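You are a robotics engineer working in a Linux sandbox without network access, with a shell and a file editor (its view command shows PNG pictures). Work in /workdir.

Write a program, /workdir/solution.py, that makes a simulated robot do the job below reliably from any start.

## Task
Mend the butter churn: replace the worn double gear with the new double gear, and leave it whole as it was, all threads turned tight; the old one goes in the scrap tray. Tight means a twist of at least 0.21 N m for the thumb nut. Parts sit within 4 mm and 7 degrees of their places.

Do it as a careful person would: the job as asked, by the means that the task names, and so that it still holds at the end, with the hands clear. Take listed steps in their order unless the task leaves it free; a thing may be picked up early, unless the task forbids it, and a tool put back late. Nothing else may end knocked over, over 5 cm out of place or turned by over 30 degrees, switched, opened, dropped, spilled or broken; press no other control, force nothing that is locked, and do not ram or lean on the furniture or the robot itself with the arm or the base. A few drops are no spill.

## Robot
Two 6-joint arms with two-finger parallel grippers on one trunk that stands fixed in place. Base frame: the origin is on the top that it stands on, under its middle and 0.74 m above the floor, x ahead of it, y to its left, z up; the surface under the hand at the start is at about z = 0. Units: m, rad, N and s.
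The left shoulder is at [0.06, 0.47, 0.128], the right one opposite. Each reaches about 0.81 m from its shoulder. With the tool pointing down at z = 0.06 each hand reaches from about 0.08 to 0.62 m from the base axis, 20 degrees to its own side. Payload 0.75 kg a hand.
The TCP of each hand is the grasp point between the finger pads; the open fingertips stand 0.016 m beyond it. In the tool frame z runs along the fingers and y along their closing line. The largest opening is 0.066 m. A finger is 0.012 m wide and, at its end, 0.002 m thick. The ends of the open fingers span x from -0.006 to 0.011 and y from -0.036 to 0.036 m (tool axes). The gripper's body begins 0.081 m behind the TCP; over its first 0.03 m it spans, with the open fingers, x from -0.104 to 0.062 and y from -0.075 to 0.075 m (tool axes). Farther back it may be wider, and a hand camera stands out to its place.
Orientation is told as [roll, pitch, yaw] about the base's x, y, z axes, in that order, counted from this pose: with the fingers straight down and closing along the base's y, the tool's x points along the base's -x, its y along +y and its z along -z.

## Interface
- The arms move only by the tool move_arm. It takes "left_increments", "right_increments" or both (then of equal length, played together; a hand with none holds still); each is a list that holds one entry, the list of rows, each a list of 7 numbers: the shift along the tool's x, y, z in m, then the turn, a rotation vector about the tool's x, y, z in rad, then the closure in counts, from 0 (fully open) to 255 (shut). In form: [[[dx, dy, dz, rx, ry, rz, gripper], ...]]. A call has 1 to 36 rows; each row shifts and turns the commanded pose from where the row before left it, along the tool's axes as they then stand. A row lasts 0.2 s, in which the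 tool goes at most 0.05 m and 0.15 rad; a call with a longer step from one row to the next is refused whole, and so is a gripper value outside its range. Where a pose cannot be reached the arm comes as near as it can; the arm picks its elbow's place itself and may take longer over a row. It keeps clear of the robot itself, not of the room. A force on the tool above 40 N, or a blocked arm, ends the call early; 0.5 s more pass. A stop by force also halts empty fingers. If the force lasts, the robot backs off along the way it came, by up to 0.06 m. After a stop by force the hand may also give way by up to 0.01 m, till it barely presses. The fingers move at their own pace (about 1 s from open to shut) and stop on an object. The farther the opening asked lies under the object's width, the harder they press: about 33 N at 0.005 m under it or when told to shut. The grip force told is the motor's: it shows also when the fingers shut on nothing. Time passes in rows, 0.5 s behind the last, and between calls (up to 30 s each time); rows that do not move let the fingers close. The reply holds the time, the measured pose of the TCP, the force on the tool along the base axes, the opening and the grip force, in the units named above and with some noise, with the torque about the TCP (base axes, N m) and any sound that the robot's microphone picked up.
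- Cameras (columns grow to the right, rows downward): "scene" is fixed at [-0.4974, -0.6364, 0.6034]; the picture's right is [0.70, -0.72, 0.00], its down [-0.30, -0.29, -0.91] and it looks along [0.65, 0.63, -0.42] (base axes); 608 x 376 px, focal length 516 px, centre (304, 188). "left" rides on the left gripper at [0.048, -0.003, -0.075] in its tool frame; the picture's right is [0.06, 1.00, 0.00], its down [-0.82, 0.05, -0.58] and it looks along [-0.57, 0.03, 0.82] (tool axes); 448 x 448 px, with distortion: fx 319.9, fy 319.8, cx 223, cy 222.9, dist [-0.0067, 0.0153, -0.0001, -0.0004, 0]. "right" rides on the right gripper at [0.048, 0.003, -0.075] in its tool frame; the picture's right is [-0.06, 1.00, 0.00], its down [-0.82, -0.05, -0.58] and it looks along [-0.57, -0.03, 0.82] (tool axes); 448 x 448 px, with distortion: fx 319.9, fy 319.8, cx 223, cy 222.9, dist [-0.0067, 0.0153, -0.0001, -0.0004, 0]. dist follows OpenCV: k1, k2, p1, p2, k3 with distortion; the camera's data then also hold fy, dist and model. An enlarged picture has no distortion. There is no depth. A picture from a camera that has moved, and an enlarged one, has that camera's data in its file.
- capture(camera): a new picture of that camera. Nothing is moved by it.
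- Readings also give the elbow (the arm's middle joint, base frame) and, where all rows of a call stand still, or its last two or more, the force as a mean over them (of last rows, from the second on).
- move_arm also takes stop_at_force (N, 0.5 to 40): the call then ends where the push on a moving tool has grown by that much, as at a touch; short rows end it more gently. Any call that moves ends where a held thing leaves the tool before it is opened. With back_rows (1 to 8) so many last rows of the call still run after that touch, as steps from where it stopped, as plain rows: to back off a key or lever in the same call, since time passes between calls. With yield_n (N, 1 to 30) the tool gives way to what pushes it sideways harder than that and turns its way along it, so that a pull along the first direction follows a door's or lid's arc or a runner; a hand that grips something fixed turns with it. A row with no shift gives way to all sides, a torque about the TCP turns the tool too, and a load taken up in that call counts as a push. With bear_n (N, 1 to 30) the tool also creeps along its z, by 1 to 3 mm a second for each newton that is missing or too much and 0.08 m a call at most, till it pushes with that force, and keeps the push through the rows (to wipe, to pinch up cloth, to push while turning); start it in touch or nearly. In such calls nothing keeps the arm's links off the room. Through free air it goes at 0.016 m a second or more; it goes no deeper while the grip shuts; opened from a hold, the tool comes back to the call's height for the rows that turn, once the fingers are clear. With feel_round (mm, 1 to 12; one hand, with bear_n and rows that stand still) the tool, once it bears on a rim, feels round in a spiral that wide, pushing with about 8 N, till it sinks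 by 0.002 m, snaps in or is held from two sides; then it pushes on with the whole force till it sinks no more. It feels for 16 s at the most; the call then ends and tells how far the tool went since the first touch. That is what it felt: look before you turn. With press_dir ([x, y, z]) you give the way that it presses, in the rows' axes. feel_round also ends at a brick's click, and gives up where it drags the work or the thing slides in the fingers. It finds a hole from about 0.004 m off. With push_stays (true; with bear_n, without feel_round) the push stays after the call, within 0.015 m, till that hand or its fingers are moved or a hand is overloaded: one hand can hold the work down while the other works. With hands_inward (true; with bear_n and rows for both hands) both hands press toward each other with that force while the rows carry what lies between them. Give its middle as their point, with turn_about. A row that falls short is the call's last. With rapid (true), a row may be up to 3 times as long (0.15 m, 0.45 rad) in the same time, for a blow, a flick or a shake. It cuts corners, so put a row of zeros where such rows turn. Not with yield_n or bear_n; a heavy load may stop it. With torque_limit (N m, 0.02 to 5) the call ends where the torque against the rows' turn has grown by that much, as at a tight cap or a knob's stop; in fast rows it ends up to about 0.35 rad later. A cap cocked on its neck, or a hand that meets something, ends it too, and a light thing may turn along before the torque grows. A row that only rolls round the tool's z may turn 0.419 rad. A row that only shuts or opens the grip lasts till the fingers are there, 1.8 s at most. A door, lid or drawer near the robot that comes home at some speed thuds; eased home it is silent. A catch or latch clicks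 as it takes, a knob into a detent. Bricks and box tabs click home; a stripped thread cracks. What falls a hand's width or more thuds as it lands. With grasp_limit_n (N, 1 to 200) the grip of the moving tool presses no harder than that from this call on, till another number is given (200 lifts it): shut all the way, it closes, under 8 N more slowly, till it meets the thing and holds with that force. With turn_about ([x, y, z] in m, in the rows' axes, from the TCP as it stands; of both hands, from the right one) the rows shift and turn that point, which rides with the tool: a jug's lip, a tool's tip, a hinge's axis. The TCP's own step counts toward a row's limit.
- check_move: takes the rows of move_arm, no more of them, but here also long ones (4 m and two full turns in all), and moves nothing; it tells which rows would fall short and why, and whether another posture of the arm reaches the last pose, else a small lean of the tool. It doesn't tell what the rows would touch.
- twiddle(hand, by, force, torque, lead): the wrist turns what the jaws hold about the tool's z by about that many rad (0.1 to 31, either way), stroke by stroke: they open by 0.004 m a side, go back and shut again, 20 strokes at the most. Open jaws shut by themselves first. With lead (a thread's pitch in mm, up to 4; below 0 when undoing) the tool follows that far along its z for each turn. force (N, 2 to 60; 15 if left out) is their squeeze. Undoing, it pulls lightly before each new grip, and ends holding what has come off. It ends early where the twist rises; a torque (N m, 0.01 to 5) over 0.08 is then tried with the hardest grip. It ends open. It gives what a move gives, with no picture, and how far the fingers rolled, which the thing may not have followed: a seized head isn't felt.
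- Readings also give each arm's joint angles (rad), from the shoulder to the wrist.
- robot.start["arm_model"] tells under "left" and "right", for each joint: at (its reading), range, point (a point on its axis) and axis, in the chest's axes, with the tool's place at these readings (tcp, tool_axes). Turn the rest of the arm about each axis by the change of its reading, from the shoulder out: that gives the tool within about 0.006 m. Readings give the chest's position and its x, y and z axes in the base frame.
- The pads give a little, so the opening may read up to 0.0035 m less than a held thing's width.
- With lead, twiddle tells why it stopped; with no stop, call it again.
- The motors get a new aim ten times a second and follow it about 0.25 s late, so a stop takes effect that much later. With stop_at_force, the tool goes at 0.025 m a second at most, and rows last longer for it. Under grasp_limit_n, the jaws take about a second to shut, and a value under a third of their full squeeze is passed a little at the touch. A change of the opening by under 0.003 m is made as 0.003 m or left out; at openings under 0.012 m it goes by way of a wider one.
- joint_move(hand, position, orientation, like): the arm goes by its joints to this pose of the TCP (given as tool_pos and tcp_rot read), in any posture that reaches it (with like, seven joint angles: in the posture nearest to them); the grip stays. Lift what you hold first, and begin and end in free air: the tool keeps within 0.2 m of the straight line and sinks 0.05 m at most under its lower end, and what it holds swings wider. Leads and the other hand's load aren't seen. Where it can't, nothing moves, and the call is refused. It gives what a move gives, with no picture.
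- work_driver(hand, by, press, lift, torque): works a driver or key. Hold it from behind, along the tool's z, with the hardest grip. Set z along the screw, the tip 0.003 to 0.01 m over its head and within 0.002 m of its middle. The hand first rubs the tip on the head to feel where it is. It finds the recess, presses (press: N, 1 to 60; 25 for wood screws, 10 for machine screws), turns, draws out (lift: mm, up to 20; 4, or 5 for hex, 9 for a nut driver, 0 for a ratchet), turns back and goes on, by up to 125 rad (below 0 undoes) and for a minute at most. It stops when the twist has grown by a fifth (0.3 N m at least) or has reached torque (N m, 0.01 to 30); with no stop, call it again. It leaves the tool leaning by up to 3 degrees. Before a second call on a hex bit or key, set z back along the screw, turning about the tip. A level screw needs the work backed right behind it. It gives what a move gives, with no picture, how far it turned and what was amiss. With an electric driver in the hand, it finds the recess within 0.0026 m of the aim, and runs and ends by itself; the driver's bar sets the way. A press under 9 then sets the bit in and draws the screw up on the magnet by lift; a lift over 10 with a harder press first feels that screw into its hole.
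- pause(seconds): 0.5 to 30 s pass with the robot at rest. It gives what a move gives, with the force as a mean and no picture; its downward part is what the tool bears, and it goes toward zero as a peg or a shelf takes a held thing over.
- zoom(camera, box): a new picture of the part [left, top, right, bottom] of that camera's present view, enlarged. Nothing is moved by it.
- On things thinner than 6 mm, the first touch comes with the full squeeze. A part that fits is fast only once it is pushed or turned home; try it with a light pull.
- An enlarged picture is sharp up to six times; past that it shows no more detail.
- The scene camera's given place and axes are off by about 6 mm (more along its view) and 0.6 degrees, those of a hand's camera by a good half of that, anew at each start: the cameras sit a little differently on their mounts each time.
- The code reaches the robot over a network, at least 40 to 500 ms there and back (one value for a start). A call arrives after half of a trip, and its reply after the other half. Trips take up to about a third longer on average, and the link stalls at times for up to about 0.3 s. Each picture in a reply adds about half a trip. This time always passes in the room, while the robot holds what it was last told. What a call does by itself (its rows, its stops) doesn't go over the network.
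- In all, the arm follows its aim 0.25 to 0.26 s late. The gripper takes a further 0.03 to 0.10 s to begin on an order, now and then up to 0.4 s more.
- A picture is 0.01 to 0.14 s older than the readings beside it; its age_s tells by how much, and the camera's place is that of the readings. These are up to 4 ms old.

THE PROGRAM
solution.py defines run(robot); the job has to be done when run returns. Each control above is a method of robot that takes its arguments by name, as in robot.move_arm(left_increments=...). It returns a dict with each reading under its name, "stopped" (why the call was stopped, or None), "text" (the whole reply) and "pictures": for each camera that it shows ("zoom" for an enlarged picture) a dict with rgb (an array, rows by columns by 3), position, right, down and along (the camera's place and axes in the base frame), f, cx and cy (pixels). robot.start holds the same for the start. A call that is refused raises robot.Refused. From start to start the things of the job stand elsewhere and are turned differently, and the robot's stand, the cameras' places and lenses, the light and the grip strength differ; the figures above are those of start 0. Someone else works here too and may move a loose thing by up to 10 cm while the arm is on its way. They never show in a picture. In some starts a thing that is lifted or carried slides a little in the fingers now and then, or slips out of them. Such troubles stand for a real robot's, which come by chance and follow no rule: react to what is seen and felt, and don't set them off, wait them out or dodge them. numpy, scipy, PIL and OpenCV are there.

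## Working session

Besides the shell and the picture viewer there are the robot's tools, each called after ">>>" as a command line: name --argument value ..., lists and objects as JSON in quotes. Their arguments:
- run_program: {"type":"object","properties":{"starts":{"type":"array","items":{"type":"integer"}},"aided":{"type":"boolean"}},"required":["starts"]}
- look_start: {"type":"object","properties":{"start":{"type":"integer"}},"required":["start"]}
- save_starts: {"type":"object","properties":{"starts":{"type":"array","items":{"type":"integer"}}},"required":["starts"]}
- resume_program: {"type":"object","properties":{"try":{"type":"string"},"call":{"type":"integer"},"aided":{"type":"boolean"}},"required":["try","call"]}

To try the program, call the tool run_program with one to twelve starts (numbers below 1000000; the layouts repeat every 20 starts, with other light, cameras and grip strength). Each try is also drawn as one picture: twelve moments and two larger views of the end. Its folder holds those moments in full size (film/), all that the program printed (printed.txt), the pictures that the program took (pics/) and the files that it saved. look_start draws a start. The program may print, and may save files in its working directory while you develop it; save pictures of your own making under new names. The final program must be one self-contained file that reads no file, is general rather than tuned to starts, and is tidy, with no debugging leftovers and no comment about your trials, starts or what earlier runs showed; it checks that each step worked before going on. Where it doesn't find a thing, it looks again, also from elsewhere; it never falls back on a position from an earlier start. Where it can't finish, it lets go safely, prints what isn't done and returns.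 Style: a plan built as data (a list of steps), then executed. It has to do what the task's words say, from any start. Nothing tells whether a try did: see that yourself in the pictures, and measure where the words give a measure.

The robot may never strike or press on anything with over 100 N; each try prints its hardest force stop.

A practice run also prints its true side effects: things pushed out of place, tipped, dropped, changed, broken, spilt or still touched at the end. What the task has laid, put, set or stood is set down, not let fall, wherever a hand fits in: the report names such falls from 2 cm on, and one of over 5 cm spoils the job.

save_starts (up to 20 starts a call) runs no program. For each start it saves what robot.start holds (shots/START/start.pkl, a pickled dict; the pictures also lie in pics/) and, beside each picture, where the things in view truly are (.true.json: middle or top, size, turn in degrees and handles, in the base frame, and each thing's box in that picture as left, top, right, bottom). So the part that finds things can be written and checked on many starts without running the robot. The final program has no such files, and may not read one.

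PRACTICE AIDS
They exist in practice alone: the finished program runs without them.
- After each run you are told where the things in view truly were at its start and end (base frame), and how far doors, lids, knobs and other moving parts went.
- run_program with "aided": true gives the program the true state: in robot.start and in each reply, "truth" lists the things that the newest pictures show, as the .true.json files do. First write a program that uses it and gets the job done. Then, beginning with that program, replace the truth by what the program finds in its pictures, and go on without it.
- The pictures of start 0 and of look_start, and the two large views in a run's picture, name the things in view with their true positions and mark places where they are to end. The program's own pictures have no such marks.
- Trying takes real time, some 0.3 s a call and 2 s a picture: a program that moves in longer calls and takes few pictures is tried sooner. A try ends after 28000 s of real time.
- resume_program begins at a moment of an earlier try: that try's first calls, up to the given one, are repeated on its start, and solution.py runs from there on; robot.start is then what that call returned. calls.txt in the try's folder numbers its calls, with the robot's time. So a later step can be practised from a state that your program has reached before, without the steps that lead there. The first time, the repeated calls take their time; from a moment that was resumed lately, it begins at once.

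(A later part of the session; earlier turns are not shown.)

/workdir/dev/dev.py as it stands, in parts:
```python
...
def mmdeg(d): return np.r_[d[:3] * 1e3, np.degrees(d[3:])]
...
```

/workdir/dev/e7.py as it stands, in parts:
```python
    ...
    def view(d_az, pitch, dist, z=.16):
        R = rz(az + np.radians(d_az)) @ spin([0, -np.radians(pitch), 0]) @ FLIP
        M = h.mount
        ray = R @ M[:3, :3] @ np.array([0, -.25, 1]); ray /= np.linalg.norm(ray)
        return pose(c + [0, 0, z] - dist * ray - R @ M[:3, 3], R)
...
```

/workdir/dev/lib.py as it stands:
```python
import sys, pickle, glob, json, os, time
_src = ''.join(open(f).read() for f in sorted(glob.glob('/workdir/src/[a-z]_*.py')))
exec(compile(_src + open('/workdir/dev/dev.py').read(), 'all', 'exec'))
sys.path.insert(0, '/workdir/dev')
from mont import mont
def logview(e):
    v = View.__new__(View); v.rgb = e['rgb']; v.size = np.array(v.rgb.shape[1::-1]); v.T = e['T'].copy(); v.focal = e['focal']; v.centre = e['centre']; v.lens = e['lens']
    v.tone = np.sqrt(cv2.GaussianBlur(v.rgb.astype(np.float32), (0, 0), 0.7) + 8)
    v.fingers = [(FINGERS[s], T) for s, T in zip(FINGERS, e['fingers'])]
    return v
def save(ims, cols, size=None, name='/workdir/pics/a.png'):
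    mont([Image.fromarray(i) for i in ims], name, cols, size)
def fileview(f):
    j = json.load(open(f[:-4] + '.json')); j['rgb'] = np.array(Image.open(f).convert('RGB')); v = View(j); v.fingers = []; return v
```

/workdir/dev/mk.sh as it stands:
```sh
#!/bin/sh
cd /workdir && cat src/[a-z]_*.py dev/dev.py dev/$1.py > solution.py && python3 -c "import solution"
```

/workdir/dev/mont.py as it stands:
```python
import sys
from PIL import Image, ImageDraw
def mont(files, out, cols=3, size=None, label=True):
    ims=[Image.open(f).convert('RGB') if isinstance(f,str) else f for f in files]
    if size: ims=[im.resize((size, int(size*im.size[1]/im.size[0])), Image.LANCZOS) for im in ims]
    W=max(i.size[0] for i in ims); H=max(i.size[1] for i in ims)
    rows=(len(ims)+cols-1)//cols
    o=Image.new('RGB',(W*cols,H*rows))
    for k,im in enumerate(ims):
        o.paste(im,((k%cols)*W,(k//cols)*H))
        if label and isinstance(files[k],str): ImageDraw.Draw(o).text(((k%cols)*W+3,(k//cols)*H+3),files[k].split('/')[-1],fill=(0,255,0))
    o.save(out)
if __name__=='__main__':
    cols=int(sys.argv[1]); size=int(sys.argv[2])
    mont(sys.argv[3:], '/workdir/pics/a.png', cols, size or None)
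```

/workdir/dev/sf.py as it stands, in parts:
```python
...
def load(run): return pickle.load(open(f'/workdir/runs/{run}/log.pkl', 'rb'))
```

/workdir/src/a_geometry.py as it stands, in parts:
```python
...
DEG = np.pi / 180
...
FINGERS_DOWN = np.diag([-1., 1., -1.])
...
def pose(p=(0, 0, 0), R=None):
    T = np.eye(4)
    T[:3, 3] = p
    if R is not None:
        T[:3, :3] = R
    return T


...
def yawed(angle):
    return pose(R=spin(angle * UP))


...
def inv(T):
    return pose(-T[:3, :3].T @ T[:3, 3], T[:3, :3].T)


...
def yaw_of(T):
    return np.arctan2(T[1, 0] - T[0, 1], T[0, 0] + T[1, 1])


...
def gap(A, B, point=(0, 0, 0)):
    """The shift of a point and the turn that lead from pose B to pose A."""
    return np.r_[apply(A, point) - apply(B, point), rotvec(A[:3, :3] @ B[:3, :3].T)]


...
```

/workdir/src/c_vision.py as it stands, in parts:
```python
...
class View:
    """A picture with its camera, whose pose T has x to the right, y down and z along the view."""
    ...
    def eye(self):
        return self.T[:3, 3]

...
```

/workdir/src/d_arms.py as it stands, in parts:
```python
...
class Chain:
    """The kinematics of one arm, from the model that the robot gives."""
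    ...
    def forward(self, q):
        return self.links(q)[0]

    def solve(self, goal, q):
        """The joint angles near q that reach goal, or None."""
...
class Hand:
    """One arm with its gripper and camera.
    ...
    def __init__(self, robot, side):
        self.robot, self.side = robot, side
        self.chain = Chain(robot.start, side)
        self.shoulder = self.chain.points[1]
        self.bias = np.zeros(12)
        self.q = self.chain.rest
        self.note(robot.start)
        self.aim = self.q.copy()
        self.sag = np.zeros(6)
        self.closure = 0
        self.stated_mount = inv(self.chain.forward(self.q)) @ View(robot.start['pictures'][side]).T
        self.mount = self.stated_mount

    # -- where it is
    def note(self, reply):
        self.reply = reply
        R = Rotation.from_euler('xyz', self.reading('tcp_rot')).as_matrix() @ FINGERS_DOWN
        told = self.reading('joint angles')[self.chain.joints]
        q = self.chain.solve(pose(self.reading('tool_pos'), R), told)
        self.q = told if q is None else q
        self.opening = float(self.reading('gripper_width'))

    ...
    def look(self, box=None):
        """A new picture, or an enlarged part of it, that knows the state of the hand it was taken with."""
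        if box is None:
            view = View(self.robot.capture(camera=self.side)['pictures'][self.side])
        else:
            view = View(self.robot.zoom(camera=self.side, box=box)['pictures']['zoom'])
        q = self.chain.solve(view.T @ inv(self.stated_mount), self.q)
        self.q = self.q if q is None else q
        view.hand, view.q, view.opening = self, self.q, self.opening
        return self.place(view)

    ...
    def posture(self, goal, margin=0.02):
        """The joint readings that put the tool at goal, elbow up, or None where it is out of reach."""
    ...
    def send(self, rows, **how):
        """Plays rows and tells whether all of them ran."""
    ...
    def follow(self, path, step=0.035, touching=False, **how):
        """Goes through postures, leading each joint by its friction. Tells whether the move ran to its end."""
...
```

View /workdir/pics/a.png

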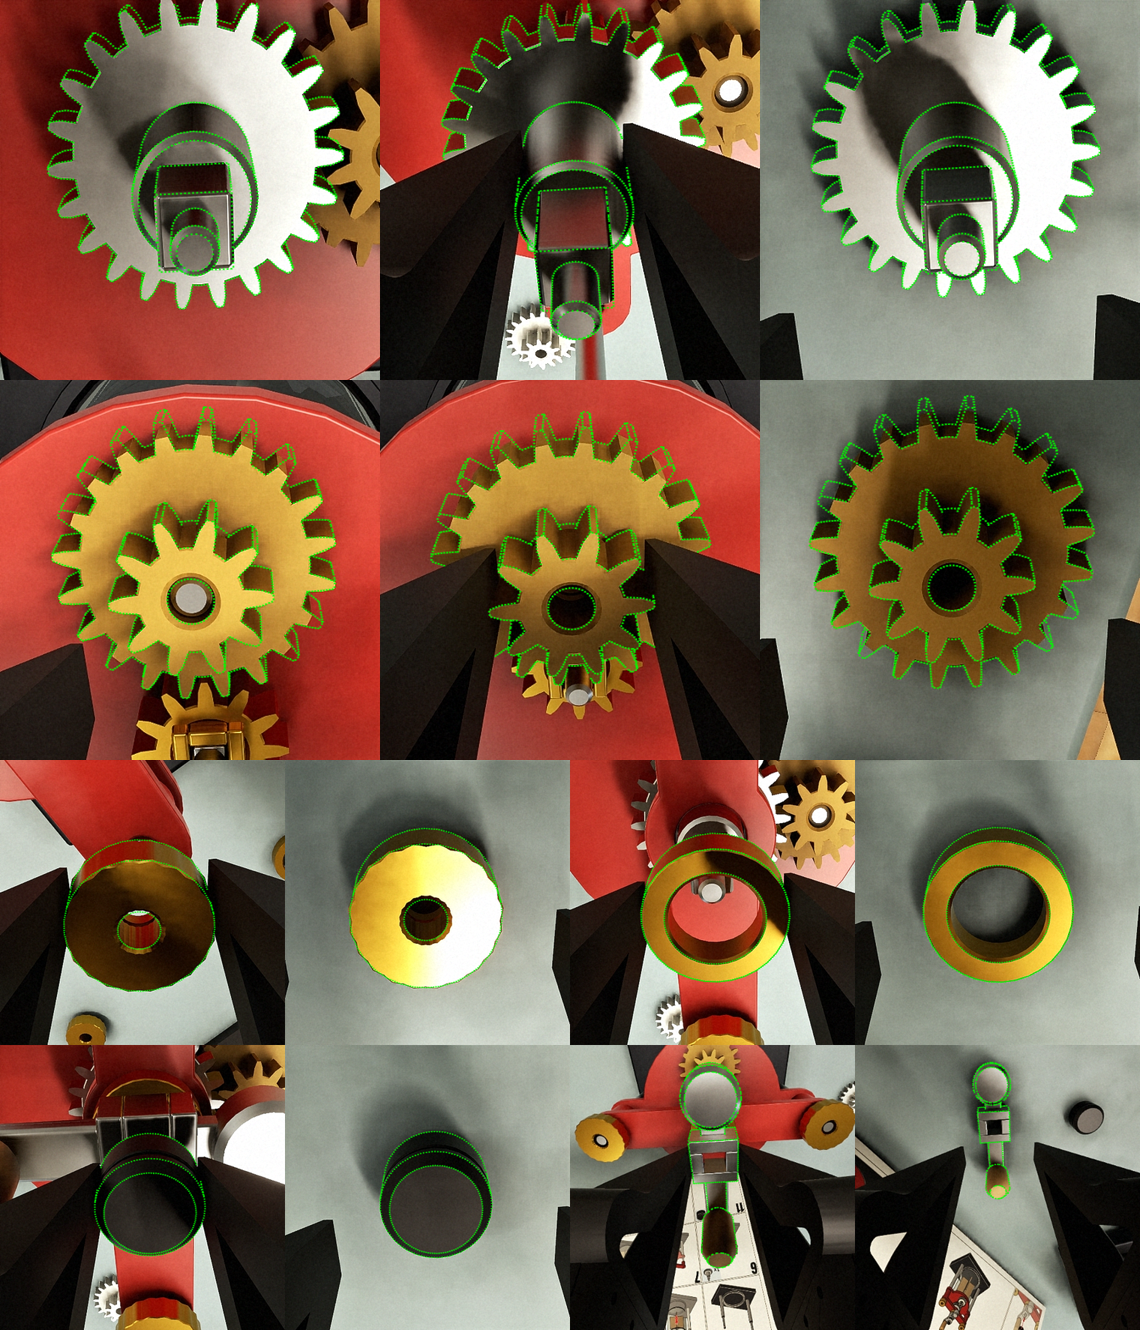

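```bash
cd /workdir && cat > dev/m1.py <<'EOF'
exec(open('/workdir/dev/lib.py').read())
M=pickle.load(open('/workdir/runs/014_start2/moves.pkl','rb'))
np.set_printoptions(precision=1, suppress=True, linewidth=200)
prev=None
for k,e in enumerate(M):
    if prev is not None and int(sys.argv[1])<=k<int(sys.argv[2]):
        print(k,len(e['rows']),'daim',(e['aim']-prev['aim'])[[0,1,2,3,4]]*1e3,'dq',(e['q']-e['q0'])[[0,1,2,3,4]]*1e3,'aim-q',(e['aim']-e['q'])*1e3,'creep',(e['q0']-prev['q'])[1:3]*1e3,'' if e['ok'] else 'STOP')
    prev=e
EOF
python3 dev/m1.py 4 42
```

```text
4 7 daim [  -8.7  630.9 -463.1   24.6  182.1] dq [ -18.   631.3 -473.8   27.5  187.6] aim-q [-2.3 -1.3  8.9 13.1 -5.6 -7.7] creep [-1.3  2.6] 
5 4 daim [  10.3  -15.1  126.9   -4.5 -106.9] dq [  11.5   -3.5  133.1   -0.9 -111. ] aim-q [ -1.5 -15.    3.5   8.6  -2.   -6.2] creep [ 2.1 -0.9] 
6 1 daim [  0.8  -9.  -12.   -3.8   6. ] dq [ 0.2 -2.8 -1.2 -4.4  4.8] aim-q [ -0.9 -21.2  -7.2   9.2  -0.9  -0.2] creep [0. 0.] 
7 1 daim [ 0.6 -6.2 -4.1  4.3 -6. ] dq [ 1.6 -7.8 -2.5  4.7 -2.9] aim-q [ -1.9 -19.6  -8.9   8.8  -3.9   3.6] creep [0. 0.] 
8 3 daim [  1.2  22.9  35.6  -6.  -24.1] dq [  1.3  -3.3  28.3  -1.8 -29.8] aim-q [ 0.2  4.3  4.2  3.9 -1.9  0.5] creep [ 2.2 -5.8] 
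9 1 daim [ 1.1 13.5  1.1 -4.7  6. ] dq [ 0.6 11.7  3.6 -8.1  0.2] aim-q [ 0.7  6.1  1.6  7.2  3.9 -1.9] creep [0. 0.] 
10 1 daim [  0.5   1.8 -12.    6.    3.5] dq [ 2.3  5.7 -2.2  2.3  6.3] aim-q [-1.2  2.2 -8.2 11.   1.2 -4.3] creep [0. 0.] 
11 1 daim [0. 0. 0. 0. 0.] dq [ 2.6 -1.1  2.6  1.2 -4.1] aim-q [-1.4  1.4 -7.3  9.   0.7 -4.5] creep [ 1.9 -3.5] 
12 2 daim [  0.    6.5 -43.3  -0.   43.9] dq [  0.5   7.2 -41.7  -1.   44.6] aim-q [-1.8  0.7 -8.9 10.  -0.  -3.4] creep [0. 0.] 
13 24 daim [-340.8 -531.5 1295.2   -4.7 -773.4] dq [-343.2 -537.5 1283.    -3.1 -774.4] aim-q [ 3.1  3.9  9.2  6.5 -3.5 -4.9] creep [ 2.8 -5.9] 
14 3 daim [  6.4  40.5  27.4   6.  -63.2] dq [  3.6  36.8  29.7   4.4 -67.2] aim-q [ 5.9  7.6  6.9  8.1  0.5 -0. ] creep [0. 0.] 
15 8 daim [  2.8  61.5  25.2  -6.  -85.2] dq [  2.7  27.9  10.9  -0.1 -39.8] aim-q [  6.1  41.3  21.2   2.1 -44.9   3.6] creep [0. 0.] STOP
16 1 daim [ -2.1 -39.7 -18.    5.9  44.4] dq [ 0.   0.  -0.9 -0.7  8.1] aim-q [ 3.9  1.6  4.1  8.7 -8.7 -2.5] creep [0. 0.] 
17 4 daim [   0.  -120.8  -71.1   -1.7  190.1] dq [  -0.1 -116.   -61.4    3.   192.5] aim-q [  4.   -3.2  -5.5   4.1 -11.    1.9] creep [0. 0.] 
18 25 daim [  333.1   592.1 -1401.9    -7.3   815.3] dq [  343.    597.  -1418.5   -11.3   813.7] aim-q [ -2.3 -10.5  13.8   8.6 -12.8   8.2] creep [ 2.4 -2.7] 
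19 6 daim [  -7.8  -45.2  250.4    5.2 -224.1] dq [  -3.9  -28.7  251.8    2.4 -220.9] aim-q [ -7.  -27.7  14.1  10.  -17.7   1.2] creep [ 0.7 -1.7] 
20 1 daim [ -4.7 -17.2   0.3  -1.   -4.9] dq [ -3.8 -21.2   6.5  -0.  -12.1] aim-q [ -8.  -23.7   7.8   9.  -10.6  -2.6] creep [0. 0.] 
21 2 daim [  1.8  11.9  41.2  -9.4 -39. ] dq [ -5.7   0.2  39.9  -2.  -38.9] aim-q [ -2.3 -11.5   7.6   2.1 -10.2  -2.6] creep [-0.5  1.4] 
22 1 daim [  5.6   4.2 -12.   -2.    6.4] dq [-0.7  1.  -0.6 -0.5  1.9] aim-q [ 4.  -8.3 -3.7  0.6 -5.6  3.9] creep [0. 0.] 
23 1 daim [ 6.3  3.2 -5.8 -1.5  4.5] dq [ 4.5 -1.3  1.4 -0.   0. ] aim-q [  5.8  -3.8 -10.8  -0.9  -1.2   8.9] creep [0. 0.] 
24 1 daim [0. 0. 0. 0. 0.] dq [ 3.2 -0.1 -2.2 -9.4  3.6] aim-q [ 1.1 -4.2 -6.9  8.4 -5.2  5.9] creep [ 0.5 -1.7] 
25 6 daim [  0.7   1.4 -98.6  -3.3  97.7] dq [  3.3   4.  -96.7  -3.6  96.7] aim-q [-1.5 -6.8 -8.7  8.6 -4.2  3. ] creep [0. 0.] 
26 26 daim [-683.7 -401.2 1172.4   15.1 -760.4] dq [-682.  -418.7 1159.    10.7 -753.1] aim-q [ -4.    9.6   7.4  12.5 -12.5 -10.5] creep [ 1.2 -2.8] 
27 3 daim [ -2.5  50.4  25.7   4.6 -61.8] dq [ -6.8  49.8  22.4  10.4 -57.1] aim-q [  0.4  10.2  10.6   6.7 -17.1  -1.7] creep [0. 0.] 
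28 9 daim [  4.4  54.6  26.2  -6.  -81.6] dq [  0.9  22.   11.4  -1.  -35.6] aim-q [  3.8  42.7  25.5   1.7 -63.1   1.1] creep [0. 0.] STOP
29 1 daim [ -5.4 -38.6 -20.9   7.8  49. ] dq [ 0.5  1.4 -0.8 -0.1  7.6] aim-q [ -2.1   2.8   5.5   9.7 -21.7  -4.5] creep [0. 0.] 
30 8 daim [   0.  -171.9 -121.4   -3.9  292.4] dq [   0.5 -159.3 -115.5   -0.4  289.5] aim-q [ -2.7  -9.8  -0.4   6.1 -18.8   2.9] creep [0. 0.] 
31 22 daim [  688.8   514.2 -1074.8    -6.9   548.7] dq [  692.    535.5 -1088.6    -3.    550.6] aim-q [ -4.2 -33.   15.    2.6 -21.3   6.7] creep [ 1.9 -1.7] 
32 2 daim [ -6.6 -23.2  89.3   5.  -85.9] dq [  1.8 -23.6  88.8  -1.5 -81.6] aim-q [-11.  -34.   17.    9.  -27.1  -0.9] creep [ 1.4 -1.5] 
33 1 daim [-6.8 -1.   1.9  2.2 -5.8] dq [ -5.2  -4.2   7.3   0.5 -11.6] aim-q [-12.6 -30.8  11.6  10.7 -21.3   0.6] creep [0. 0.] 
34 2 daim [  2.6  14.9  35.4  -3.5 -37.3] dq [  1.4  -2.8  39.8   0.5 -41.5] aim-q [ -8.9 -15.2   9.9   5.8 -19.1   6.2] creep [ 2.2 -2.7] 
35 1 daim [0. 0. 0. 0. 0.] dq [ 2.3 -1.6  5.7  1.  -5.9] aim-q [ -8.2 -16.    7.3   3.9 -16.6   2.8] creep [ 2.3 -3.1] 
36 8 daim [  -0.4   -2.2 -128.     0.8  123.9] dq [  -0.2   -0.1 -118.     0.1  119.4] aim-q [ -8.4 -18.1  -2.7   4.6 -12.1   7.1] creep [0. 0.] 
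37 22 daim [-310.5 -305.9 1081.5   -3.3 -761.9] dq [-321.  -336.9 1077.7   -6.9 -754.9] aim-q [  4.3  10.    6.2   7.3 -23.1   6.9] creep [ 3.  -4.9] 
38 4 daim [ 16.7  59.5  17.6   6.  -56.8] dq [ 20.9  56.9  20.2   1.7 -56. ] aim-q [  0.   12.5   3.5  11.6 -23.8   1.8] creep [0. 0.] 
39 8 daim [ -4.3  52.   20.6   1.  -70.9] dq [ -1.9  18.7  10.9   1.4 -26.3] aim-q [ -2.4  45.8  13.3  11.1 -68.3  -2.5] creep [0. 0.] STOP
40 1 daim [  4.4 -39.3 -10.   -2.6  47.5] dq [ 1.8  0.7 -0.6 -1.1 11.3] aim-q [  0.2   5.8   3.9   9.6 -32.2   2.4] creep [0. 0.] 
41 2 daim [ -0.  -88.7 -50.2   0.8 141.4] dq [ -0.6 -74.8 -43.1   4.7 136.2] aim-q [  0.8  -8.2  -3.2   5.7 -27.    9.1] creep [0. 0.] 
```

```bash
cd /workdir && cat > dev/m2.py <<'EOF'
exec(open('/workdir/dev/lib.py').read())
st=pickle.load(open('/workdir/shots/2/start.pkl','rb')); ch=Chain(st,'right')
for run in ('014_start2','014_start22'):
    M=pickle.load(open(f'/workdir/runs/{run}/moves.pkl','rb'))
    D=np.array([mmdeg(gap(inv(ch.forward(a['q']))@ch.forward(b['q0']),np.eye(4))) for a,b in zip(M,M[1:]) if np.any(a['q']!=b['q0'])])
    print(len(D),np.median(D,0),D.std(0)); print(D[::9])
p=st['pictures']['right']; print({k:v for k,v in p.items() if k!='rgb'}); print(st['right_tool_pos'],st['right_tcp_rot'],st['arm_model']['right']['tcp'])
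EOF
python3 dev/m2.py
```

```text
47 [ 0.22 -0.72 -0.05 -0.06  0.09  0.01] [0.47 0.49 0.35 0.05 0.08 0.07]
[[-0.18 -0.96 -0.14  0.    0.12 -0.04]
 [ 0.58  0.14 -0.22  0.02  0.08  0.07]
 [ 0.16 -0.72 -0.72 -0.1   0.09 -0.18]
 [ 1.44 -0.7  -0.47 -0.13  0.14  0.09]
 [-0.12 -0.77  0.14 -0.01  0.2  -0.11]
 [ 0.48 -1.26 -0.27 -0.13  0.13  0.03]]
47 [ 0.86 -0.35  0.23 -0.06  0.01  0.02] [0.48 0.35 0.35 0.04 0.05 0.06]
[[ 0.39 -0.44  0.04 -0.05 -0.03 -0.  ]
 [ 0.04  0.08  0.53 -0.07 -0.03  0.05]
 [ 0.81 -0.66 -0.28 -0.05  0.03  0.02]
 [ 1.47  0.75 -0.4  -0.04  0.05  0.01]
 [ 0.6  -0.46  0.45 -0.1   0.06 -0.01]
 [ 1.94 -0.32 -0.06 -0.05 -0.05 -0.15]]
{'position': array([ 0.27, -0.27,  0.41]), 'right': array([ 0.06,  1.  , -0.01]), 'down': array([ 0.82, -0.04,  0.57]), 'along': array([ 0.57, -0.04, -0.82]), 'f': 319.9, 'cx': 223.0, 'cy': 222.9, 'fy': 319.8, 'dist': array([-0.01,  0.02, -0.  , -0.  ,  0.  ]), 'model': 'radial', 'age_s': 0.044}
[0.3158, -0.2749, 0.3352] [-0.011, 0.011, 0.0] [0.3159, -0.275, 0.2072]
```

```bash
cd /workdir && ls runs/014_start2/pics | head -40 | tr '\n' ' '; echo; python3 - <<'EOF'
import json,glob,pickle
for f in sorted(glob.glob('/workdir/runs/014_start2/pics/*.json'))[:60]:
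    if 'true' in f or 'scene' in f or 'left' in f: continue
    j=json.load(open(f)); print(f[-16:],j['position'],j['along'],j.get('age_s'))
    if '020' < f[-14:-11]: break
st=pickle.load(open('/workdir/shots/2/start.pkl','rb')); print(st['pictures']['right']['position'].tolist())
EOF
head -24 runs/014_start2/calls.txt | tr '\n' ';'
```

```text
000_left.json 000_left.png 000_right.json 000_right.png 000_scene.json 000_scene.png 001_right.json 001_right.png 003_right.json 003_right.png 006_right.json 006_right.png 009_right.json 009_right.png 011_right.json 011_right.png 014_right.json 014_right.png 015_right.json 015_right.png 016_zoom.json 016_zoom.png 020_right.json 020_right.png 025_right.json 025_right.png 028_right.json 028_right.png 029_right.json 029_right.png 030_zoom.json 030_zoom.png 032_right.json 032_right.png 033_zoom.json 033_zoom.png 041_right.json 041_right.png 042_zoom.json 042_zoom.png 
s/000_right.json [0.2693, -0.2705, 0.4092] [0.5658, -0.0438, -0.8234] 0.044
s/001_right.json [0.2693, -0.2705, 0.4092] [0.5658, -0.0437, -0.8234] 0.031
s/003_right.json [0.1596, -0.1825, 0.3997] [0.2427, 0.5178, -0.8203] 0.025
s/006_right.json [0.2726, -0.1684, 0.3811] [-0.3251, 0.3683, -0.8711] 0.037
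s/009_right.json [0.086, -0.0836, 0.3693] [0.7773, -0.0789, -0.6241] 0.033
s/011_right.json [0.134, -0.2798, 0.3824] [0.4052, 0.7276, -0.5535] 0.025
s/014_right.json [0.1964, -0.1369, 0.3357] [0.1997, 0.5444, -0.8148] 0.042
s/015_right.json [0.1964, -0.1369, 0.3357] [0.1996, 0.5443, -0.8148] 0.036
cs/016_zoom.json [0.1964, -0.1369, 0.3356] [0.1996, 0.5442, -0.8149] 0.03
s/020_right.json [0.1932, -0.1362, 0.3039] [0.1843, 0.5433, -0.819] 0.022
s/025_right.json [0.1939, -0.1343, 0.2907] [0.1847, 0.523, -0.8321] 0.046
[0.2693, -0.2705, 0.4092]
1 0.1 s capture;2 3.0 s move_arm;3 3.1 s capture;4 6.4 s move_arm;5 6.5 s capture;6 11.7 s move_arm;7 11.9 s capture;8 15.1 s move_arm;9 15.2 s capture;10 18.2 s move_arm;11 18.3 s capture;12 18.6 s capture;13 18.8 s zoom;14 20.4 s move_arm;15 21.3 s move_arm;16 22.1 s move_arm;17 22.3 s capture;18 23.7 s move_arm;19 24.5 s move_arm;20 25.4 s move_arm;21 25.5 s capture;22 26.9 s move_arm;23 28.0 s move_arm;24 28.2 s capture;
```

```bash
cd /workdir && cat > dev/m2.py <<'EOF'
exec(open('/workdir/dev/lib.py').read())
st=pickle.load(open('/workdir/shots/2/start.pkl','rb')); ch=Chain(st,'right')
for run in ('014_start2','014_start22'):
    M=pickle.load(open(f'/workdir/runs/{run}/moves.pkl','rb'))
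    P=[(a,b) for a,b in zip(M,M[1:]) if np.any(a['q']!=b['q0'])]
    W=np.array([mmdeg(gap(ch.forward(b['q0']),ch.forward(a['q']))) for a,b in P])
    A=np.vstack([np.c_[np.eye(3),ch.forward(a['q'])[:3,:3]] for a,b in P]); x=np.linalg.lstsq(A,W[:,:3].ravel(),rcond=1e-2)[0]
    print(x,(A@x-W[:,:3].ravel()).reshape(-1,3).std(0))
    for (a,b),w in list(zip(P,W))[:16]:
        T=ch.forward(a['q']); print(len(a['rows']),'yaw %.0f'%np.degrees(yaw_of(T@pose(R=FINGERS_DOWN))),w[:3],'last move',gap(T,ch.forward(a['q0']))[:3]*1e3,'dq',(b['q0']-a['q'])*1e3)
EOF
python3 dev/m2.py
```

```text
[ 0.38  0.69 -0.8   0.77 -0.56 -0.86] [0.19 0.28 0.34]
10 yaw 69 [ 0.96 -0.18  0.14] last move [-136.5   134.89   -9.4 ] dq [-2.74  2.26 -3.31 -0.02  3.12 -3.51]
10 yaw 137 [1.48 0.69 0.01] last move [ 65.14   1.58 -22.74] dq [-1.96  6.7  -8.78 -1.61  4.33 -3.22]
20 yaw -3 [-0.32  0.03 -0.25] last move [-94.88  46.9    8.99] dq [ 0.73 -1.15  2.38  0.39 -2.1   2.6 ]
10 yaw 68 [ 0.31 -0.68 -0.59] last move [  17.42 -126.73   19.75] dq [-3.5  -1.34  2.59  2.28 -0.19 -2.85]
7 yaw 81 [ 0.69  0.04 -0.62] last move [ 43.99 125.97 -68.11] dq [-2.06  2.1  -0.86  1.    0.55 -1.86]
1 yaw 82 [0.83 0.25 0.84] last move [-1.4  0.8  3.8] dq [-2.14  2.17 -5.77  0.8   3.72 -1.02]
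1 yaw 82 [ 0.76 -0.37  0.27] last move [-1.4  0.2 -1.7] dq [-2.43  1.88 -3.49  0.74  4.56 -3.21]
2 yaw 82 [0.75 0.2  0.57] last move [-0.1 -0.2  9.6] dq [-2.51  2.83 -5.9   1.88  4.5  -2.54]
4 yaw 75 [ 0.62 -0.38  0.24] last move [-0.4 -3.6 34.8] dq [-3.56  2.4  -2.69 -0.4   3.46 -2.84]
25 yaw -8 [-0.57  0.23  0.16] last move [ 29.68 251.38 217.86] dq [ 0.84  0.75 -1.65  1.35  1.63  2.22]
1 yaw -8 [-0.67  0.04 -0.21] last move [ 1.2 -1.2  6.6] dq [ 1.87 -0.5   1.39 -0.54 -0.52  3.07]
1 yaw -8 [-0.5   0.55  0.29] last move [-1.8  0.3  0.1] dq [ 1.54  0.54 -1.71  0.15  0.42  0.89]
6 yaw -8 [-0.26  0.56  0.36] last move [-0.4  0.7 27.5] dq [ 0.77  1.15 -2.79  0.57  1.03  1.52]
8 yaw 65 [ 0.47 -0.15  0.03] last move [ 1.3 -3.1 60.9] dq [-1.58  1.94 -1.66 -0.26  0.72 -1.49]
22 yaw 82 [ 0.63 -0.14 -0.13] last move [-35.77 286.55 140.97] dq [-1.61  1.38 -1.46  0.09  1.53 -1.9 ]
1 yaw 83 [ 0.88 -0.02 -0.09] last move [ 2.  -0.3 -0.5] dq [-2.45  2.16 -2.66  0.79  2.06 -2.52]
[ 0.83 -0.27 -2.17  0.76  0.17 -2.02] [0.18 0.26 0.35]
10 yaw 69 [ 0.27 -0.52 -0.04] last move [-126.16  139.71  -15.3 ] dq [-1.76 -1.92  2.5   0.96 -1.2  -1.45]
10 yaw 137 [ 1.09 -0.81 -0.22] last move [ 63.33   8.68 -22.16] dq [-3.45 -0.85  1.89 -0.02 -0.98 -2.9 ]
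20 yaw -2 [-0.18 -0.09 -0.66] last move [-95.07  42.68  11.69] dq [ 0.16 -2.12  5.01  0.87 -4.06  2.32]
10 yaw 68 [-0.11 -1.65 -0.68] last move [  21.06 -127.01   18.54] dq [-4.52 -5.8   6.4   3.92 -1.33 -3.94]
7 yaw 81 [ 0.29 -0.56 -0.68] last move [ 35.34 126.41 -62.69] dq [-1.73 -2.25  5.27  1.28 -3.52 -0.97]
1 yaw 82 [ 0.76 -0.79 -0.14] last move [-1.  0. -0.] dq [-2.36 -1.64  2.67 -0.09 -1.04 -1.85]
1 yaw 82 [ 0.44 -0.96 -0.48] last move [-0.5 -0.3 -0.9] dq [-2.18 -1.89  4.09  0.76 -1.28 -1.91]
3 yaw 82 [ 0.42 -0.71  0.34] last move [ 0.3 -0.   8.7] dq [-2.47 -2.37  1.95  1.86 -0.56 -1.9 ]
4 yaw 76 [ 0.51 -1.22  0.16] last move [ 0.01 -2.2  35.71] dq [-7.54 -2.25  0.93  1.16  1.71 -4.54]
25 yaw -9 [ 0.02  0.06 -0.53] last move [ 26.54 245.03 215.94] dq [ 0.15 -1.04  3.23 -0.24 -3.44  1.25]
1 yaw -8 [-0.18 -0.38 -0.23] last move [-0.1 -0.9  3.6] dq [ 0.36 -2.26  3.86 -0.52 -2.78  0.37]
1 yaw -8 [ 0.13  0.19 -0.35] last move [0.6 0.9 0.4] dq [-0.26 -0.31  1.59  0.19 -2.98 -0.28]
6 yaw -8 [-0.11 -0.55  0.16] last move [-0.2  0.7 25.9] dq [-0.05 -1.76  1.85 -0.3   0.16  1.64]
8 yaw 66 [ 0.04 -1.    0.13] last move [-0.19 -2.49 60.61] dq [-4.07 -0.56 -0.01 -0.13  2.29 -3.54]
22 yaw 81 [ 0.12 -1.44 -0.96] last move [-30.56 288.28 139.48] dq [-2.22 -3.42  7.79  1.68 -2.71 -1.05]
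1 yaw 82 [ 0.4  -0.98 -0.37] last move [1.8 0.6 0.4] dq [-2.27 -3.03  5.24  1.1  -2.99 -0.02]
```

```bash
cd /workdir && cat > dev/m1.py <<'EOF'
exec(open('/workdir/dev/lib.py').read())
import matplotlib; matplotlib.use('Agg'); import matplotlib.pyplot as plt
fig,ax=plt.subplots(2,3,figsize=(15,9))
for run,c in (('014_start2','b'),('014_start22','r')):
    M=pickle.load(open(f'/workdir/runs/{run}/moves.pkl','rb'))
    for a,b in zip(M,M[1:]):
        if not(a['ok'] and b['ok']) or b['w']<.032 and len(b['rows'])>9 or np.abs(b['F']).max()>4: continue
        da=(b['aim']-a['aim'])*1e3; dq=(b['q']-a['q'])*1e3
        if np.abs(da[:5]).max()>60 or np.abs(da[:5]).max()==0: continue
        for j in range(6): ax.flat[j].plot(da[j],dq[j],c+'.')
for j in range(6): ax.flat[j].plot([-40,40],[-40,40],'k',lw=.5); ax.flat[j].grid(); ax.flat[j].set_xlim(-30,30); ax.flat[j].set_ylim(-30,30)
plt.tight_layout(); plt.savefig('/workdir/pics/a.png',dpi=70)
EOF
python3 dev/m1.py 2>&1 | tail -1; cat dev/e7.py | cut -c1-220; ls runs/010_start2
```

```text
ModuleNotFoundError: No module named 'matplotlib'
import time
def run(robot):
    h = Hand(robot, 'right'); h.calibrate()
    pickle.dump({k: v for k, v in robot.start.items() if k != 'pictures'}, open('start.pkl', 'wb'))
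    t = truth(robot.start, 'churn frame')[0]
    c = np.array([*t['centre'][:2], 0])
    C = pose(c, rz(np.radians(t['yaw'])))
    sh = churn()
    az = np.arctan2(c[1] + .47, c[0] - .06)
    def view(d_az, pitch, dist, z=.16):
        R = rz(az + np.radians(d_az)) @ spin([0, -np.radians(pitch), 0]) @ FLIP
        M = h.mount
        ray = R @ M[:3, :3] @ np.array([0, -.25, 1]); ray /= np.linalg.norm(ray)
        return pose(c + [0, 0, z] - dist * ray - R @ M[:3, 3], R)
    first = True
    for a in [(0, 0, .23), (0, 0, .19), (45, 0, .2), (90, 0, .2), (135, 0, .2), (160, 0, .2), (90, 20, .22), (0, 25, .22), (-45, 0, .2), (-90, 0, .2), (-135, 0, .2), (-60, 20, .22), (0, -15, .22), (0, 15, .27)]:
        t0 = time.time(); c0 = h.r['clock']
        h.go(view(*a)); print(a, notes(h.r), 'real %.1f sim %.1f' % (time.time() - t0, h.r['clock'] - c0))
        C = track(h, sh, C, (12, 8, 6, 4, 2, 1, .8))
    yaw = 180 if abs((np.degrees(az) - t['yaw']) % 360 - 180) < 90 else 0
    h.grip(.04)
    h.go(at(C, [0, 0, 260], 90)); C = track(h, sh, C)
    h.settle(at(C, [0, 0, 240], 90), n=3, tol=.001); C = track(h, sh, C)
    h.settle(at(C, [0, 2.5, 206], 90), n=3, tol=.001); C = track(h, sh, C)
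    h.grip(0); h.show('grip')
    for k in range(6):
        h.send([[0, 0, -.002, 0, 0, 0, 255], [0, 0, 0, 0, 0, 0, 255], [0, 0, 0, 0, 0, 0, 255]]); h.show('pull')
        print([(x['name'], x['centre'][2]) for x in h.r['truth'] if 'crank' in x['name'] or 'frame' in x['name']])
    C = track(h, sh, C)
    dump()
calls.txt
film
film.png
log.pkl
ov01.png
ov02.png
ov03.png
ov04.png
ov05.png
ov06.png
ov07.png
ov08.png
ov09.png
ov10.png
ov11.png
ov12.png
ov13.png
ov14.png
ov15.png
ov16.png
ov17.png
ov18.png
pics
printed.txt
solution.py
start.pkl
```

```bash
cd /workdir && cat > dev/m1.py <<'EOF'
exec(open('/workdir/dev/lib.py').read())
np.set_printoptions(precision=0, suppress=True, linewidth=200, formatter={'float':lambda x:'%5.1f'%x})
M=pickle.load(open('/workdir/runs/014_start22/moves.pkl','rb'))
n=0
for k,(a,b) in enumerate(zip(M,M[1:])):
    if k>=44 and k<120: continue
    if not(a['ok'] and b['ok']): print(); continue
    da=(b['aim']-a['aim'])*1e3; dq=(b['q']-a['q'])*1e3
    if np.abs(da[:5]).max()>70 or np.abs(da[5])>100: continue
    print('%3d %2d'%(k,len(b['rows'])),' | '.join('%5.1f %5.1f %5.1f'%(da[j],dq[j],(b['aim']-b['q'])[j]*1e3) for j in range(5)), 'Fz %.0f'%b['F'][2]); n+=1
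    if n>42: break
EOF
python3 dev/m1.py
```

```text
  5  1   2.3   2.8   1.3 |  -5.6  -1.6  -7.6 | -12.0   2.2 -10.6 |  -0.8  -1.0   5.7 |   6.0  -0.9   5.0 Fz -1
  6  2  -1.7  -0.7   0.3 |   0.8  -0.3  -6.6 |  50.8  34.5   5.7 |   7.3   2.1  10.9 | -41.3 -28.9  -7.5 Fz 1
  7  1  -4.0   1.3  -5.0 |  -9.0   0.5 -16.0 |   4.3   1.8   8.1 |  -4.8  -1.8   7.9 |  -6.4  -4.3  -9.6 Fz 1
  8  1  -2.8  -1.6  -6.3 |  -1.7  -1.4 -16.3 |   2.5   4.6   6.0 |   4.8   5.1   7.6 |  -2.1  -3.1  -8.6 Fz 2
  9  1   0.0  -0.2  -6.1 |   0.0  -1.9 -14.4 |   0.0   6.7  -0.8 |   0.0  -2.0   9.6 |   0.0 -10.0   1.4 Fz 2
 10  3  -0.0   0.2  -6.3 |   9.5  -0.1  -4.8 | -45.0 -28.7 -17.0 |   0.0  -1.8  11.4 |  35.5  27.7   9.3 Fz -1
 12  3   4.5   0.3   2.5 |  55.4  53.7  12.1 |  30.7  31.5   3.8 |   6.0   7.4   5.2 | -66.5 -68.9   0.9 Fz 1


 18  1  -2.3  -2.7 -12.7 | -11.0  -1.4 -18.7 |   3.5  10.9  -1.0 |  -6.0  -1.1   3.4 |  -7.2 -16.0  -5.2 Fz 0
 19  1   2.7   0.3 -10.3 |  -9.7  -1.1 -27.2 | -12.0 -10.3  -2.6 |  -0.6  -1.5   4.3 |   8.9  14.7 -11.1 Fz -3
 20  2   2.3  -0.3  -7.7 |  -8.8 -17.6 -18.3 |  51.9  44.6   4.7 |   3.1   1.4   6.0 | -45.1 -44.4 -11.8 Fz 2
 21  1   1.4  -0.1  -6.2 |  12.0  -0.3  -6.1 | -11.6   1.1  -8.0 |  -4.1  -0.1   2.1 |  -0.6  -0.3 -12.1 Fz -1
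 22  1   1.5   3.3  -8.1 |   9.1  -0.2   3.2 |  -2.7  -0.5 -10.2 |  -1.3  -8.1   8.9 |  -0.3  -4.4  -8.0 Fz 0
 23  1   0.0  -0.1  -8.0 |   0.0   0.1   3.1 |   0.0  -0.1 -10.1 |   0.0   0.4   8.5 |   0.0  -1.9  -6.1 Fz 1
 26  3   9.0   6.5   1.2 |  43.6  40.4  13.5 |  34.4  39.0   5.1 |  -5.4  -2.3   3.2 | -67.7 -71.7 -12.6 Fz 0


 32  1  -4.8  -3.7  -8.6 |  12.0   0.8 -15.7 | -12.0  -2.0   3.3 |   1.6   2.9   4.3 |  -1.0   1.5 -22.2 Fz -2
 33  1  -1.0  -2.3  -7.4 |   2.8  -0.2 -12.7 |  -4.3  -0.9  -0.1 |  -6.0  -3.0   1.3 |  -2.5  -5.1 -19.6 Fz -1
 34  2   3.1  -1.1  -3.2 |   1.8  -1.5  -9.5 |  50.0  39.7  10.2 |   3.0   0.9   3.5 | -44.3 -43.9 -20.0 Fz 1
 35  1   1.4   2.1  -3.8 |   3.2   1.2  -7.4 | -11.8  -0.7  -1.0 |   2.8   0.6   5.7 |   6.0   1.4 -15.4 Fz -0
 36  1   0.0   0.4  -4.1 |   0.0  -1.3  -6.1 |   0.0   1.2  -2.1 |   0.0  -0.6   6.3 |   0.0  -2.1 -13.3 Fz -0
 39  4   4.0   3.5  -2.8 |  57.3  62.3  10.7 |  19.1  23.3   3.5 |   6.0  12.2  -1.5 | -64.4 -73.0 -20.2 Fz 0


120  1   1.4   2.6 -11.8 |   4.1   0.7   0.2 | -13.5  -6.6  14.1 |  -0.1  -3.1   2.2 |   7.9   6.6 -31.2 Fz -0
121  1   0.0   0.6 -12.4 |   0.0   0.3  -0.1 |   0.0  -0.8  14.9 |   0.0   2.0   0.2 |   0.0   0.6 -31.8 Fz 0
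123  1   0.0  -0.2 -13.2 |   0.0   0.1  -2.2 |   0.0  -0.5  16.3 |   0.0   0.0   3.7 |   0.0  -0.1 -34.4 Fz -1
125  1  -2.8  -1.7 -13.5 | -10.1  -1.4 -11.9 |  10.1   1.5  26.8 |   0.0   0.5   1.2 |  -3.5  -2.2 -34.8 Fz 1
126  1   0.0  -0.1 -13.4 |   0.0   0.3 -12.2 |   0.0  -0.3  27.1 |   0.0   3.9  -2.7 |   0.0   0.8 -35.6 Fz 2
128  1   0.0  -0.6 -11.8 |   0.0  -1.2  -6.7 |   0.0   0.6  21.2 |   0.0   0.1  -0.1 |   0.0   9.7 -36.2 Fz -0
130  1   2.5   0.2  -8.7 |   9.7   1.0   3.1 |  -7.8  -0.4  13.3 |  -0.1  -0.5   0.2 |  -3.9   1.3 -38.4 Fz -0
131  1   0.0   1.0  -9.7 |   0.0   3.2  -0.1 |   0.0  -2.3  15.6 |   0.0   2.4  -2.2 |   0.0   1.8 -40.2 Fz -0
133  1   0.0   0.1  -9.9 |   0.0  -1.8   0.5 |   0.0   0.6  14.9 |   0.0  -0.3  -1.4 |   0.0  -3.6 -36.6 Fz -1
135  1   0.8   1.2  -9.5 | -10.6  -0.3 -11.1 |  12.0   0.1  30.0 |  -0.0  -1.0  -0.1 |  -6.0  -0.2 -40.5 Fz 0
136  1   0.0   0.2  -9.7 |   0.0   0.4 -11.5 |   0.0  -0.9  30.9 |   0.0   2.0  -2.1 |   0.0   1.0 -41.5 Fz 0
138  1   0.0  -1.4  -8.6 |   0.0  -0.1  -7.0 |   0.0   0.1  23.4 |   0.0   4.7  -1.1 |   0.0  -1.0 -31.5 Fz 0
140  1   1.8  -0.6  -7.4 |   8.7  -0.3   3.2 |  -6.2   0.3  16.5 |  -0.1   0.7   1.7 |  -4.2  -2.8 -38.5 Fz -1
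141  1   0.0   2.3  -9.6 |   0.0   1.6   1.6 |   0.0  -1.5  17.9 |   0.0   0.0   1.7 |   0.0  -0.3 -38.2 Fz 1
143  4  -0.0   0.7  -9.2 | -12.1  -1.4 -10.5 | -59.6 -55.0  14.8 |  -0.1   1.5   1.7 |  64.0  58.8 -33.5 Fz -2


151  1  -6.0 -10.9 -22.0 |  12.0  -2.8 -13.0 | -12.0   3.7  30.5 |   3.9   7.8   5.8 |   7.1  -4.7 -38.7 Fz -1
152  1   4.9   0.3 -17.4 |   5.8   0.2  -7.4 |  -8.8  -2.9  24.6 |  -6.0  -1.7   1.5 |  11.8  11.5 -38.4 Fz -2
153  3   4.8   4.8 -17.5 |  11.3   4.4  -0.4 |  37.6  20.7  41.5 |  -3.5  -5.9   4.0 | -41.0 -32.6 -46.8 Fz 1
154  1  -0.3   3.1 -20.8 |   7.0   3.8   2.8 |   4.9   9.3  37.1 |   6.0   0.1   9.8 |  -2.4  -3.7 -45.5 Fz 2
155  1  -3.7  -0.4 -24.2 |   3.2   5.5   0.4 | -12.0  -1.2  26.3 |   2.3   2.0  10.1 |   6.0   1.0 -40.6 Fz -1
156  1   0.0  -1.1 -23.1 |   0.0   4.3  -3.9 |   0.0  -4.6  30.9 |   0.0   1.0   9.1 |   0.0   5.4 -46.0 Fz 0
159  3   2.1  -1.2 -14.8 |  53.4  49.8  28.9 |  18.9  25.8  20.9 |   6.0   1.6  10.2 | -63.3 -66.0 -61.3 Fz -0


165  1   4.0   0.6 -25.2 |  16.1  -0.0 -12.6 | -24.9  -8.4  44.3 |   0.3   2.0   8.9 |  11.1   3.5 -47.6 Fz -1
```

```bash
cd /workdir && cat > dev/e9.py <<'EOF'
def run2(robot):
    h = Hand(robot, 'right'); rng = np.random.default_rng(0)
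    far = h.T[1, 3] > -.3
    h.follow([h.posture(pose([.06, -.47, 0]) @ yawed(-10 * DEG) @ pose([.46 if far else .28, 0, .29], FINGERS_DOWN))]); h.follow([h.posture(pose([.06, -.47, 0]) @ yawed(-10 * DEG) @ pose([.46 if far else .28, 0, .29], FINGERS_DOWN))])
    base = h.aim.copy(); F = np.array([3, 8, 8, 4, 4, 3]) * 1e-3
    def play(aims):
        rows = []; c = h.chain.forward(h.aim)
        for a in aims:
            n = h.chain.forward(a); rows += h.rows(inv(c) @ n); c = n
        h.aim = aims[-1].copy(); h.send(rows)
    pats = dict(none=[0, 0, 0], one=[-2.5, -2.5, -1.2, 0, 0], d2=[2, -1.7, 1.4, -1.1, .8, -.5, 0], d3=[3, -2.6, 2.2, -1.8, 1.4, -1, 0], d4=[4, -3.6, 3.2, -2.8, 2.4, -2, 1.6, -1.2, .8, 0], slow=[2, 2, -1.6, -1.6, 1.25, 1.25, -.9, -.9, .6, 0], short=[3, -2.3, 1.5, 0])
    for name, pat in pats.items():
        E, E2, X = [], [], []
        for k in range(10):
            aim = base + rng.uniform(-1, 1, 6) * F * 1.5
            play([aim + p * F for p in pat]); E.append(aim - h.q); X.append(gap(h.chain.forward(aim), h.T)[:3]); q = h.q
            h.note(robot.pause(seconds=.5)); E2.append(h.q - q)
        print('%6s' % name, 'mean', np.mean(E, 0) * 1e3, 'sd', np.std(E, 0) * 1e3, 'xyz sd', np.std(X, 0) * 1e3, 'creep', np.sqrt(np.mean(np.square(E2), 0)) * 1e3, flush=True)
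EOF
python3 - <<'EOF'
p='/workdir/src/d_arms.py'; s=open(p).read()
s=s.replace('''        q = self.chain.solve(view.T @ inv(self.stated_mount), self.q)
        self.q = self.q if q is None else q
''','')
s=s.replace('''        self.stated_mount = inv(self.chain.forward(self.q)) @ View(robot.start['pictures'][side]).T
        self.mount = self.stated_mount
''','''        self.mount = inv(self.chain.forward(self.q)) @ View(robot.capture(camera=side)['pictures'][side]).T
''')
open(p,'w').write(s)
EOF
sh dev/mk.sh e9; python3 -c "
import pickle
for k in range(20): print(k, pickle.load(open(f'/workdir/shots/{k}/start.pkl','rb'))['right_tool_pos'][1], end='; ')"
```

```text
0 -0.3137; 1 -0.3275; 2 -0.2749; 3 -0.3087; 4 -0.3872; 5 -0.3642; 6 -0.389; 7 -0.3859; 8 -0.1121; 9 -0.333; 10 -0.415; 11 -0.1788; 12 -0.464; 13 -0.3738; 14 -0.3426; 15 -0.319; 16 -0.3607; 17 -0.3053; 18 -0.356; 19 -0.4241; 
```

```bash
cd /workdir && sed -i 's/yawed(-10 \* DEG)/yawed(64 * DEG)/g' dev/e9.py && sh dev/mk.sh e9
```

```text
(no output)
```

>>> run_program --starts '[2,6]'

```text
start 2: the program crashed; ended at 0 s after 0 calls; force stops 0; side effects: none; picture: runs/015_start2/film.png
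truly, at the start (base frame, m): churn frame middle [0.204, -0.103, 0.096], turned -101.0 degrees; churn jar middle [0.204, -0.103, 0.078], turned -101.0 degrees; churn paddle middle [0.204, -0.103, 0.094], turned -101.0 degrees; gear plate middle [0.204, -0.103, 0.148], turned -101.0 degrees; new double gear middle [0.271, 0.092, 0.011], turned -134.0 degrees; crank gear middle [0.204, -0.103, 0.183], turned -101.0 degrees; gear bridge middle [0.204, -0.103, 0.16], turned -101.0 degrees; churn crank middle [0.209, -0.104, 0.208], turned -101.0 degrees; crank cap middle [0.204, -0.103, 0.211], turned -101.0 degrees; thumb nut middle [0.191, -0.174, 0.186], turned -101.0 degrees; worn double gear middle [0.172, -0.097, 0.153], turned -101.0 degrees; leaflet middle [0.428, -0.292, 0.133], turned -89.0 degrees; window gable middle [0.32, 0.575, 0.073], turned 90.0 degrees; door gable middle [0.38, 0.575, 0.073], turned 90.0 degrees; gingerbread wall middle [0.44, 0.575, 0.045], turned 90.0 degrees; biscuit rack middle [0.41, 0.575, 0.011], turned 90.0 degrees
truly, at the end (base frame, m): churn frame middle [0.204, -0.103, 0.096], turned -101.0 degrees; churn jar middle [0.204, -0.103, 0.078], turned -101.0 degrees; churn paddle middle [0.204, -0.103, 0.094], turned -101.0 degrees; gear plate middle [0.204, -0.103, 0.148], turned -101.0 degrees; new double gear middle [0.271, 0.092, 0.011], turned -134.0 degrees; crank gear middle [0.204, -0.103, 0.183], turned -101.0 degrees; gear bridge middle [0.204, -0.103, 0.16], turned -101.0 degrees; churn crank middle [0.209, -0.104, 0.208], turned -101.0 degrees; crank cap middle [0.204, -0.103, 0.211], turned -101.0 degrees; thumb nut middle [0.191, -0.174, 0.186], turned -101.0 degrees; worn double gear middle [0.172, -0.097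, 0.153], turned -101.0 degrees; leaflet middle [0.428, -0.292, 0.133], turned -89.0 degrees; window gable middle [0.32, 0.575, 0.073], turned 90.0 degrees; door gable middle [0.38, 0.575, 0.073], turned 90.0 degrees; gingerbread wall middle [0.44, 0.575, 0.045], turned 90.0 degrees; biscuit rack middle [0.41, 0.575, 0.011], turned 90.0 degrees
Traceback (most recent call last):
KeyError: 'run'

start 6: the program crashed; ended at 0 s after 0 calls; force stops 0; side effects: none; picture: runs/015_start6/film.png
truly, at the start (base frame, m): churn frame middle [0.199, -0.152, 0.096], turned -80.0 degrees; churn jar middle [0.199, -0.152, 0.078], turned -80.0 degrees; churn paddle middle [0.199, -0.152, 0.094], turned -80.0 degrees; gear plate middle [0.199, -0.152, 0.148], turned -80.0 degrees; new double gear middle [0.218, 0.282, 0.011], turned 123.0 degrees; crank gear middle [0.199, -0.152, 0.183], turned -80.0 degrees; gear bridge middle [0.199, -0.152, 0.16], turned -80.0 degrees; crank collar middle [0.199, -0.152, 0.183], turned -80.0 degrees; churn crank middle [0.203, -0.151, 0.208], turned -80.0 degrees; crank cap middle [0.199, -0.152, 0.211], turned -80.0 degrees; thumb nut middle [0.187, -0.081, 0.186], turned -80.0 degrees; worn double gear middle [0.167, -0.157, 0.153], turned -80.0 degrees; churn scrap top [0.144, 0.157, 0.004], turned 41.0 degrees; window gable middle [0.32, 0.575, 0.073], turned 90.0 degrees; door gable middle [0.38, 0.575, 0.073], turned 90.0 degrees; leaflet middle [0.437, -0.266, 0.133], turned -102.0 degrees
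truly, at the end (base frame, m): churn frame middle [0.199, -0.152, 0.096], turned -80.0 degrees; churn jar middle [0.199, -0.152, 0.078], turned -80.0 degrees; churn paddle middle [0.199, -0.152, 0.094], turned -80.0 degrees; gear plate middle [0.199, -0.152, 0.148], turned -80.0 degrees; new double gear middle [0.218, 0.282, 0.011], turned 123.0 degrees; crank gear middle [0.199, -0.152, 0.183], turned -80.0 degrees; gear bridge middle [0.199, -0.152, 0.16], turned -80.0 degrees; crank collar middle [0.199, -0.152, 0.183], turned -80.0 degrees; churn crank middle [0.203, -0.151, 0.208], turned -80.0 degrees; crank cap middle [0.199, -0.152, 0.211], turned -80.0 degrees; thumb nut middle [0.187, -0.081, 0.186], turned -80.0 degrees; worn double gear middle [0.167, -0.157, 0.153], turned -80.0 degrees; churn scrap top [0.144, 0.157, 0.004], turned 41.0 degrees; window gable middle [0.32, 0.575, 0.073], turned 90.0 degrees; door gable middle [0.38, 0.575, 0.073], turned 90.0 degrees; leaflet middle [0.437, -0.266, 0.133], turned -102.0 degrees
Traceback (most recent call last):
KeyError: 'run'
```

```bash
cd /workdir && cat runs/015*/out.txt
```

```text
cat: 'runs/015*/out.txt': No such file or directory
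```

```bash
cd /workdir && python3 - <<'EOF'
s=open('dev/e8.py').read(); a=s.index('def run2'); open('dev/e8.py','w').write(s[a:]); open('dev/dev.py','a').write(s[:a])
EOF
sed -i 's/python3 -c "import solution"/python3 -c "import solution; solution.run"/' dev/mk.sh; sh dev/mk.sh e9
```

```text
(no output)
```

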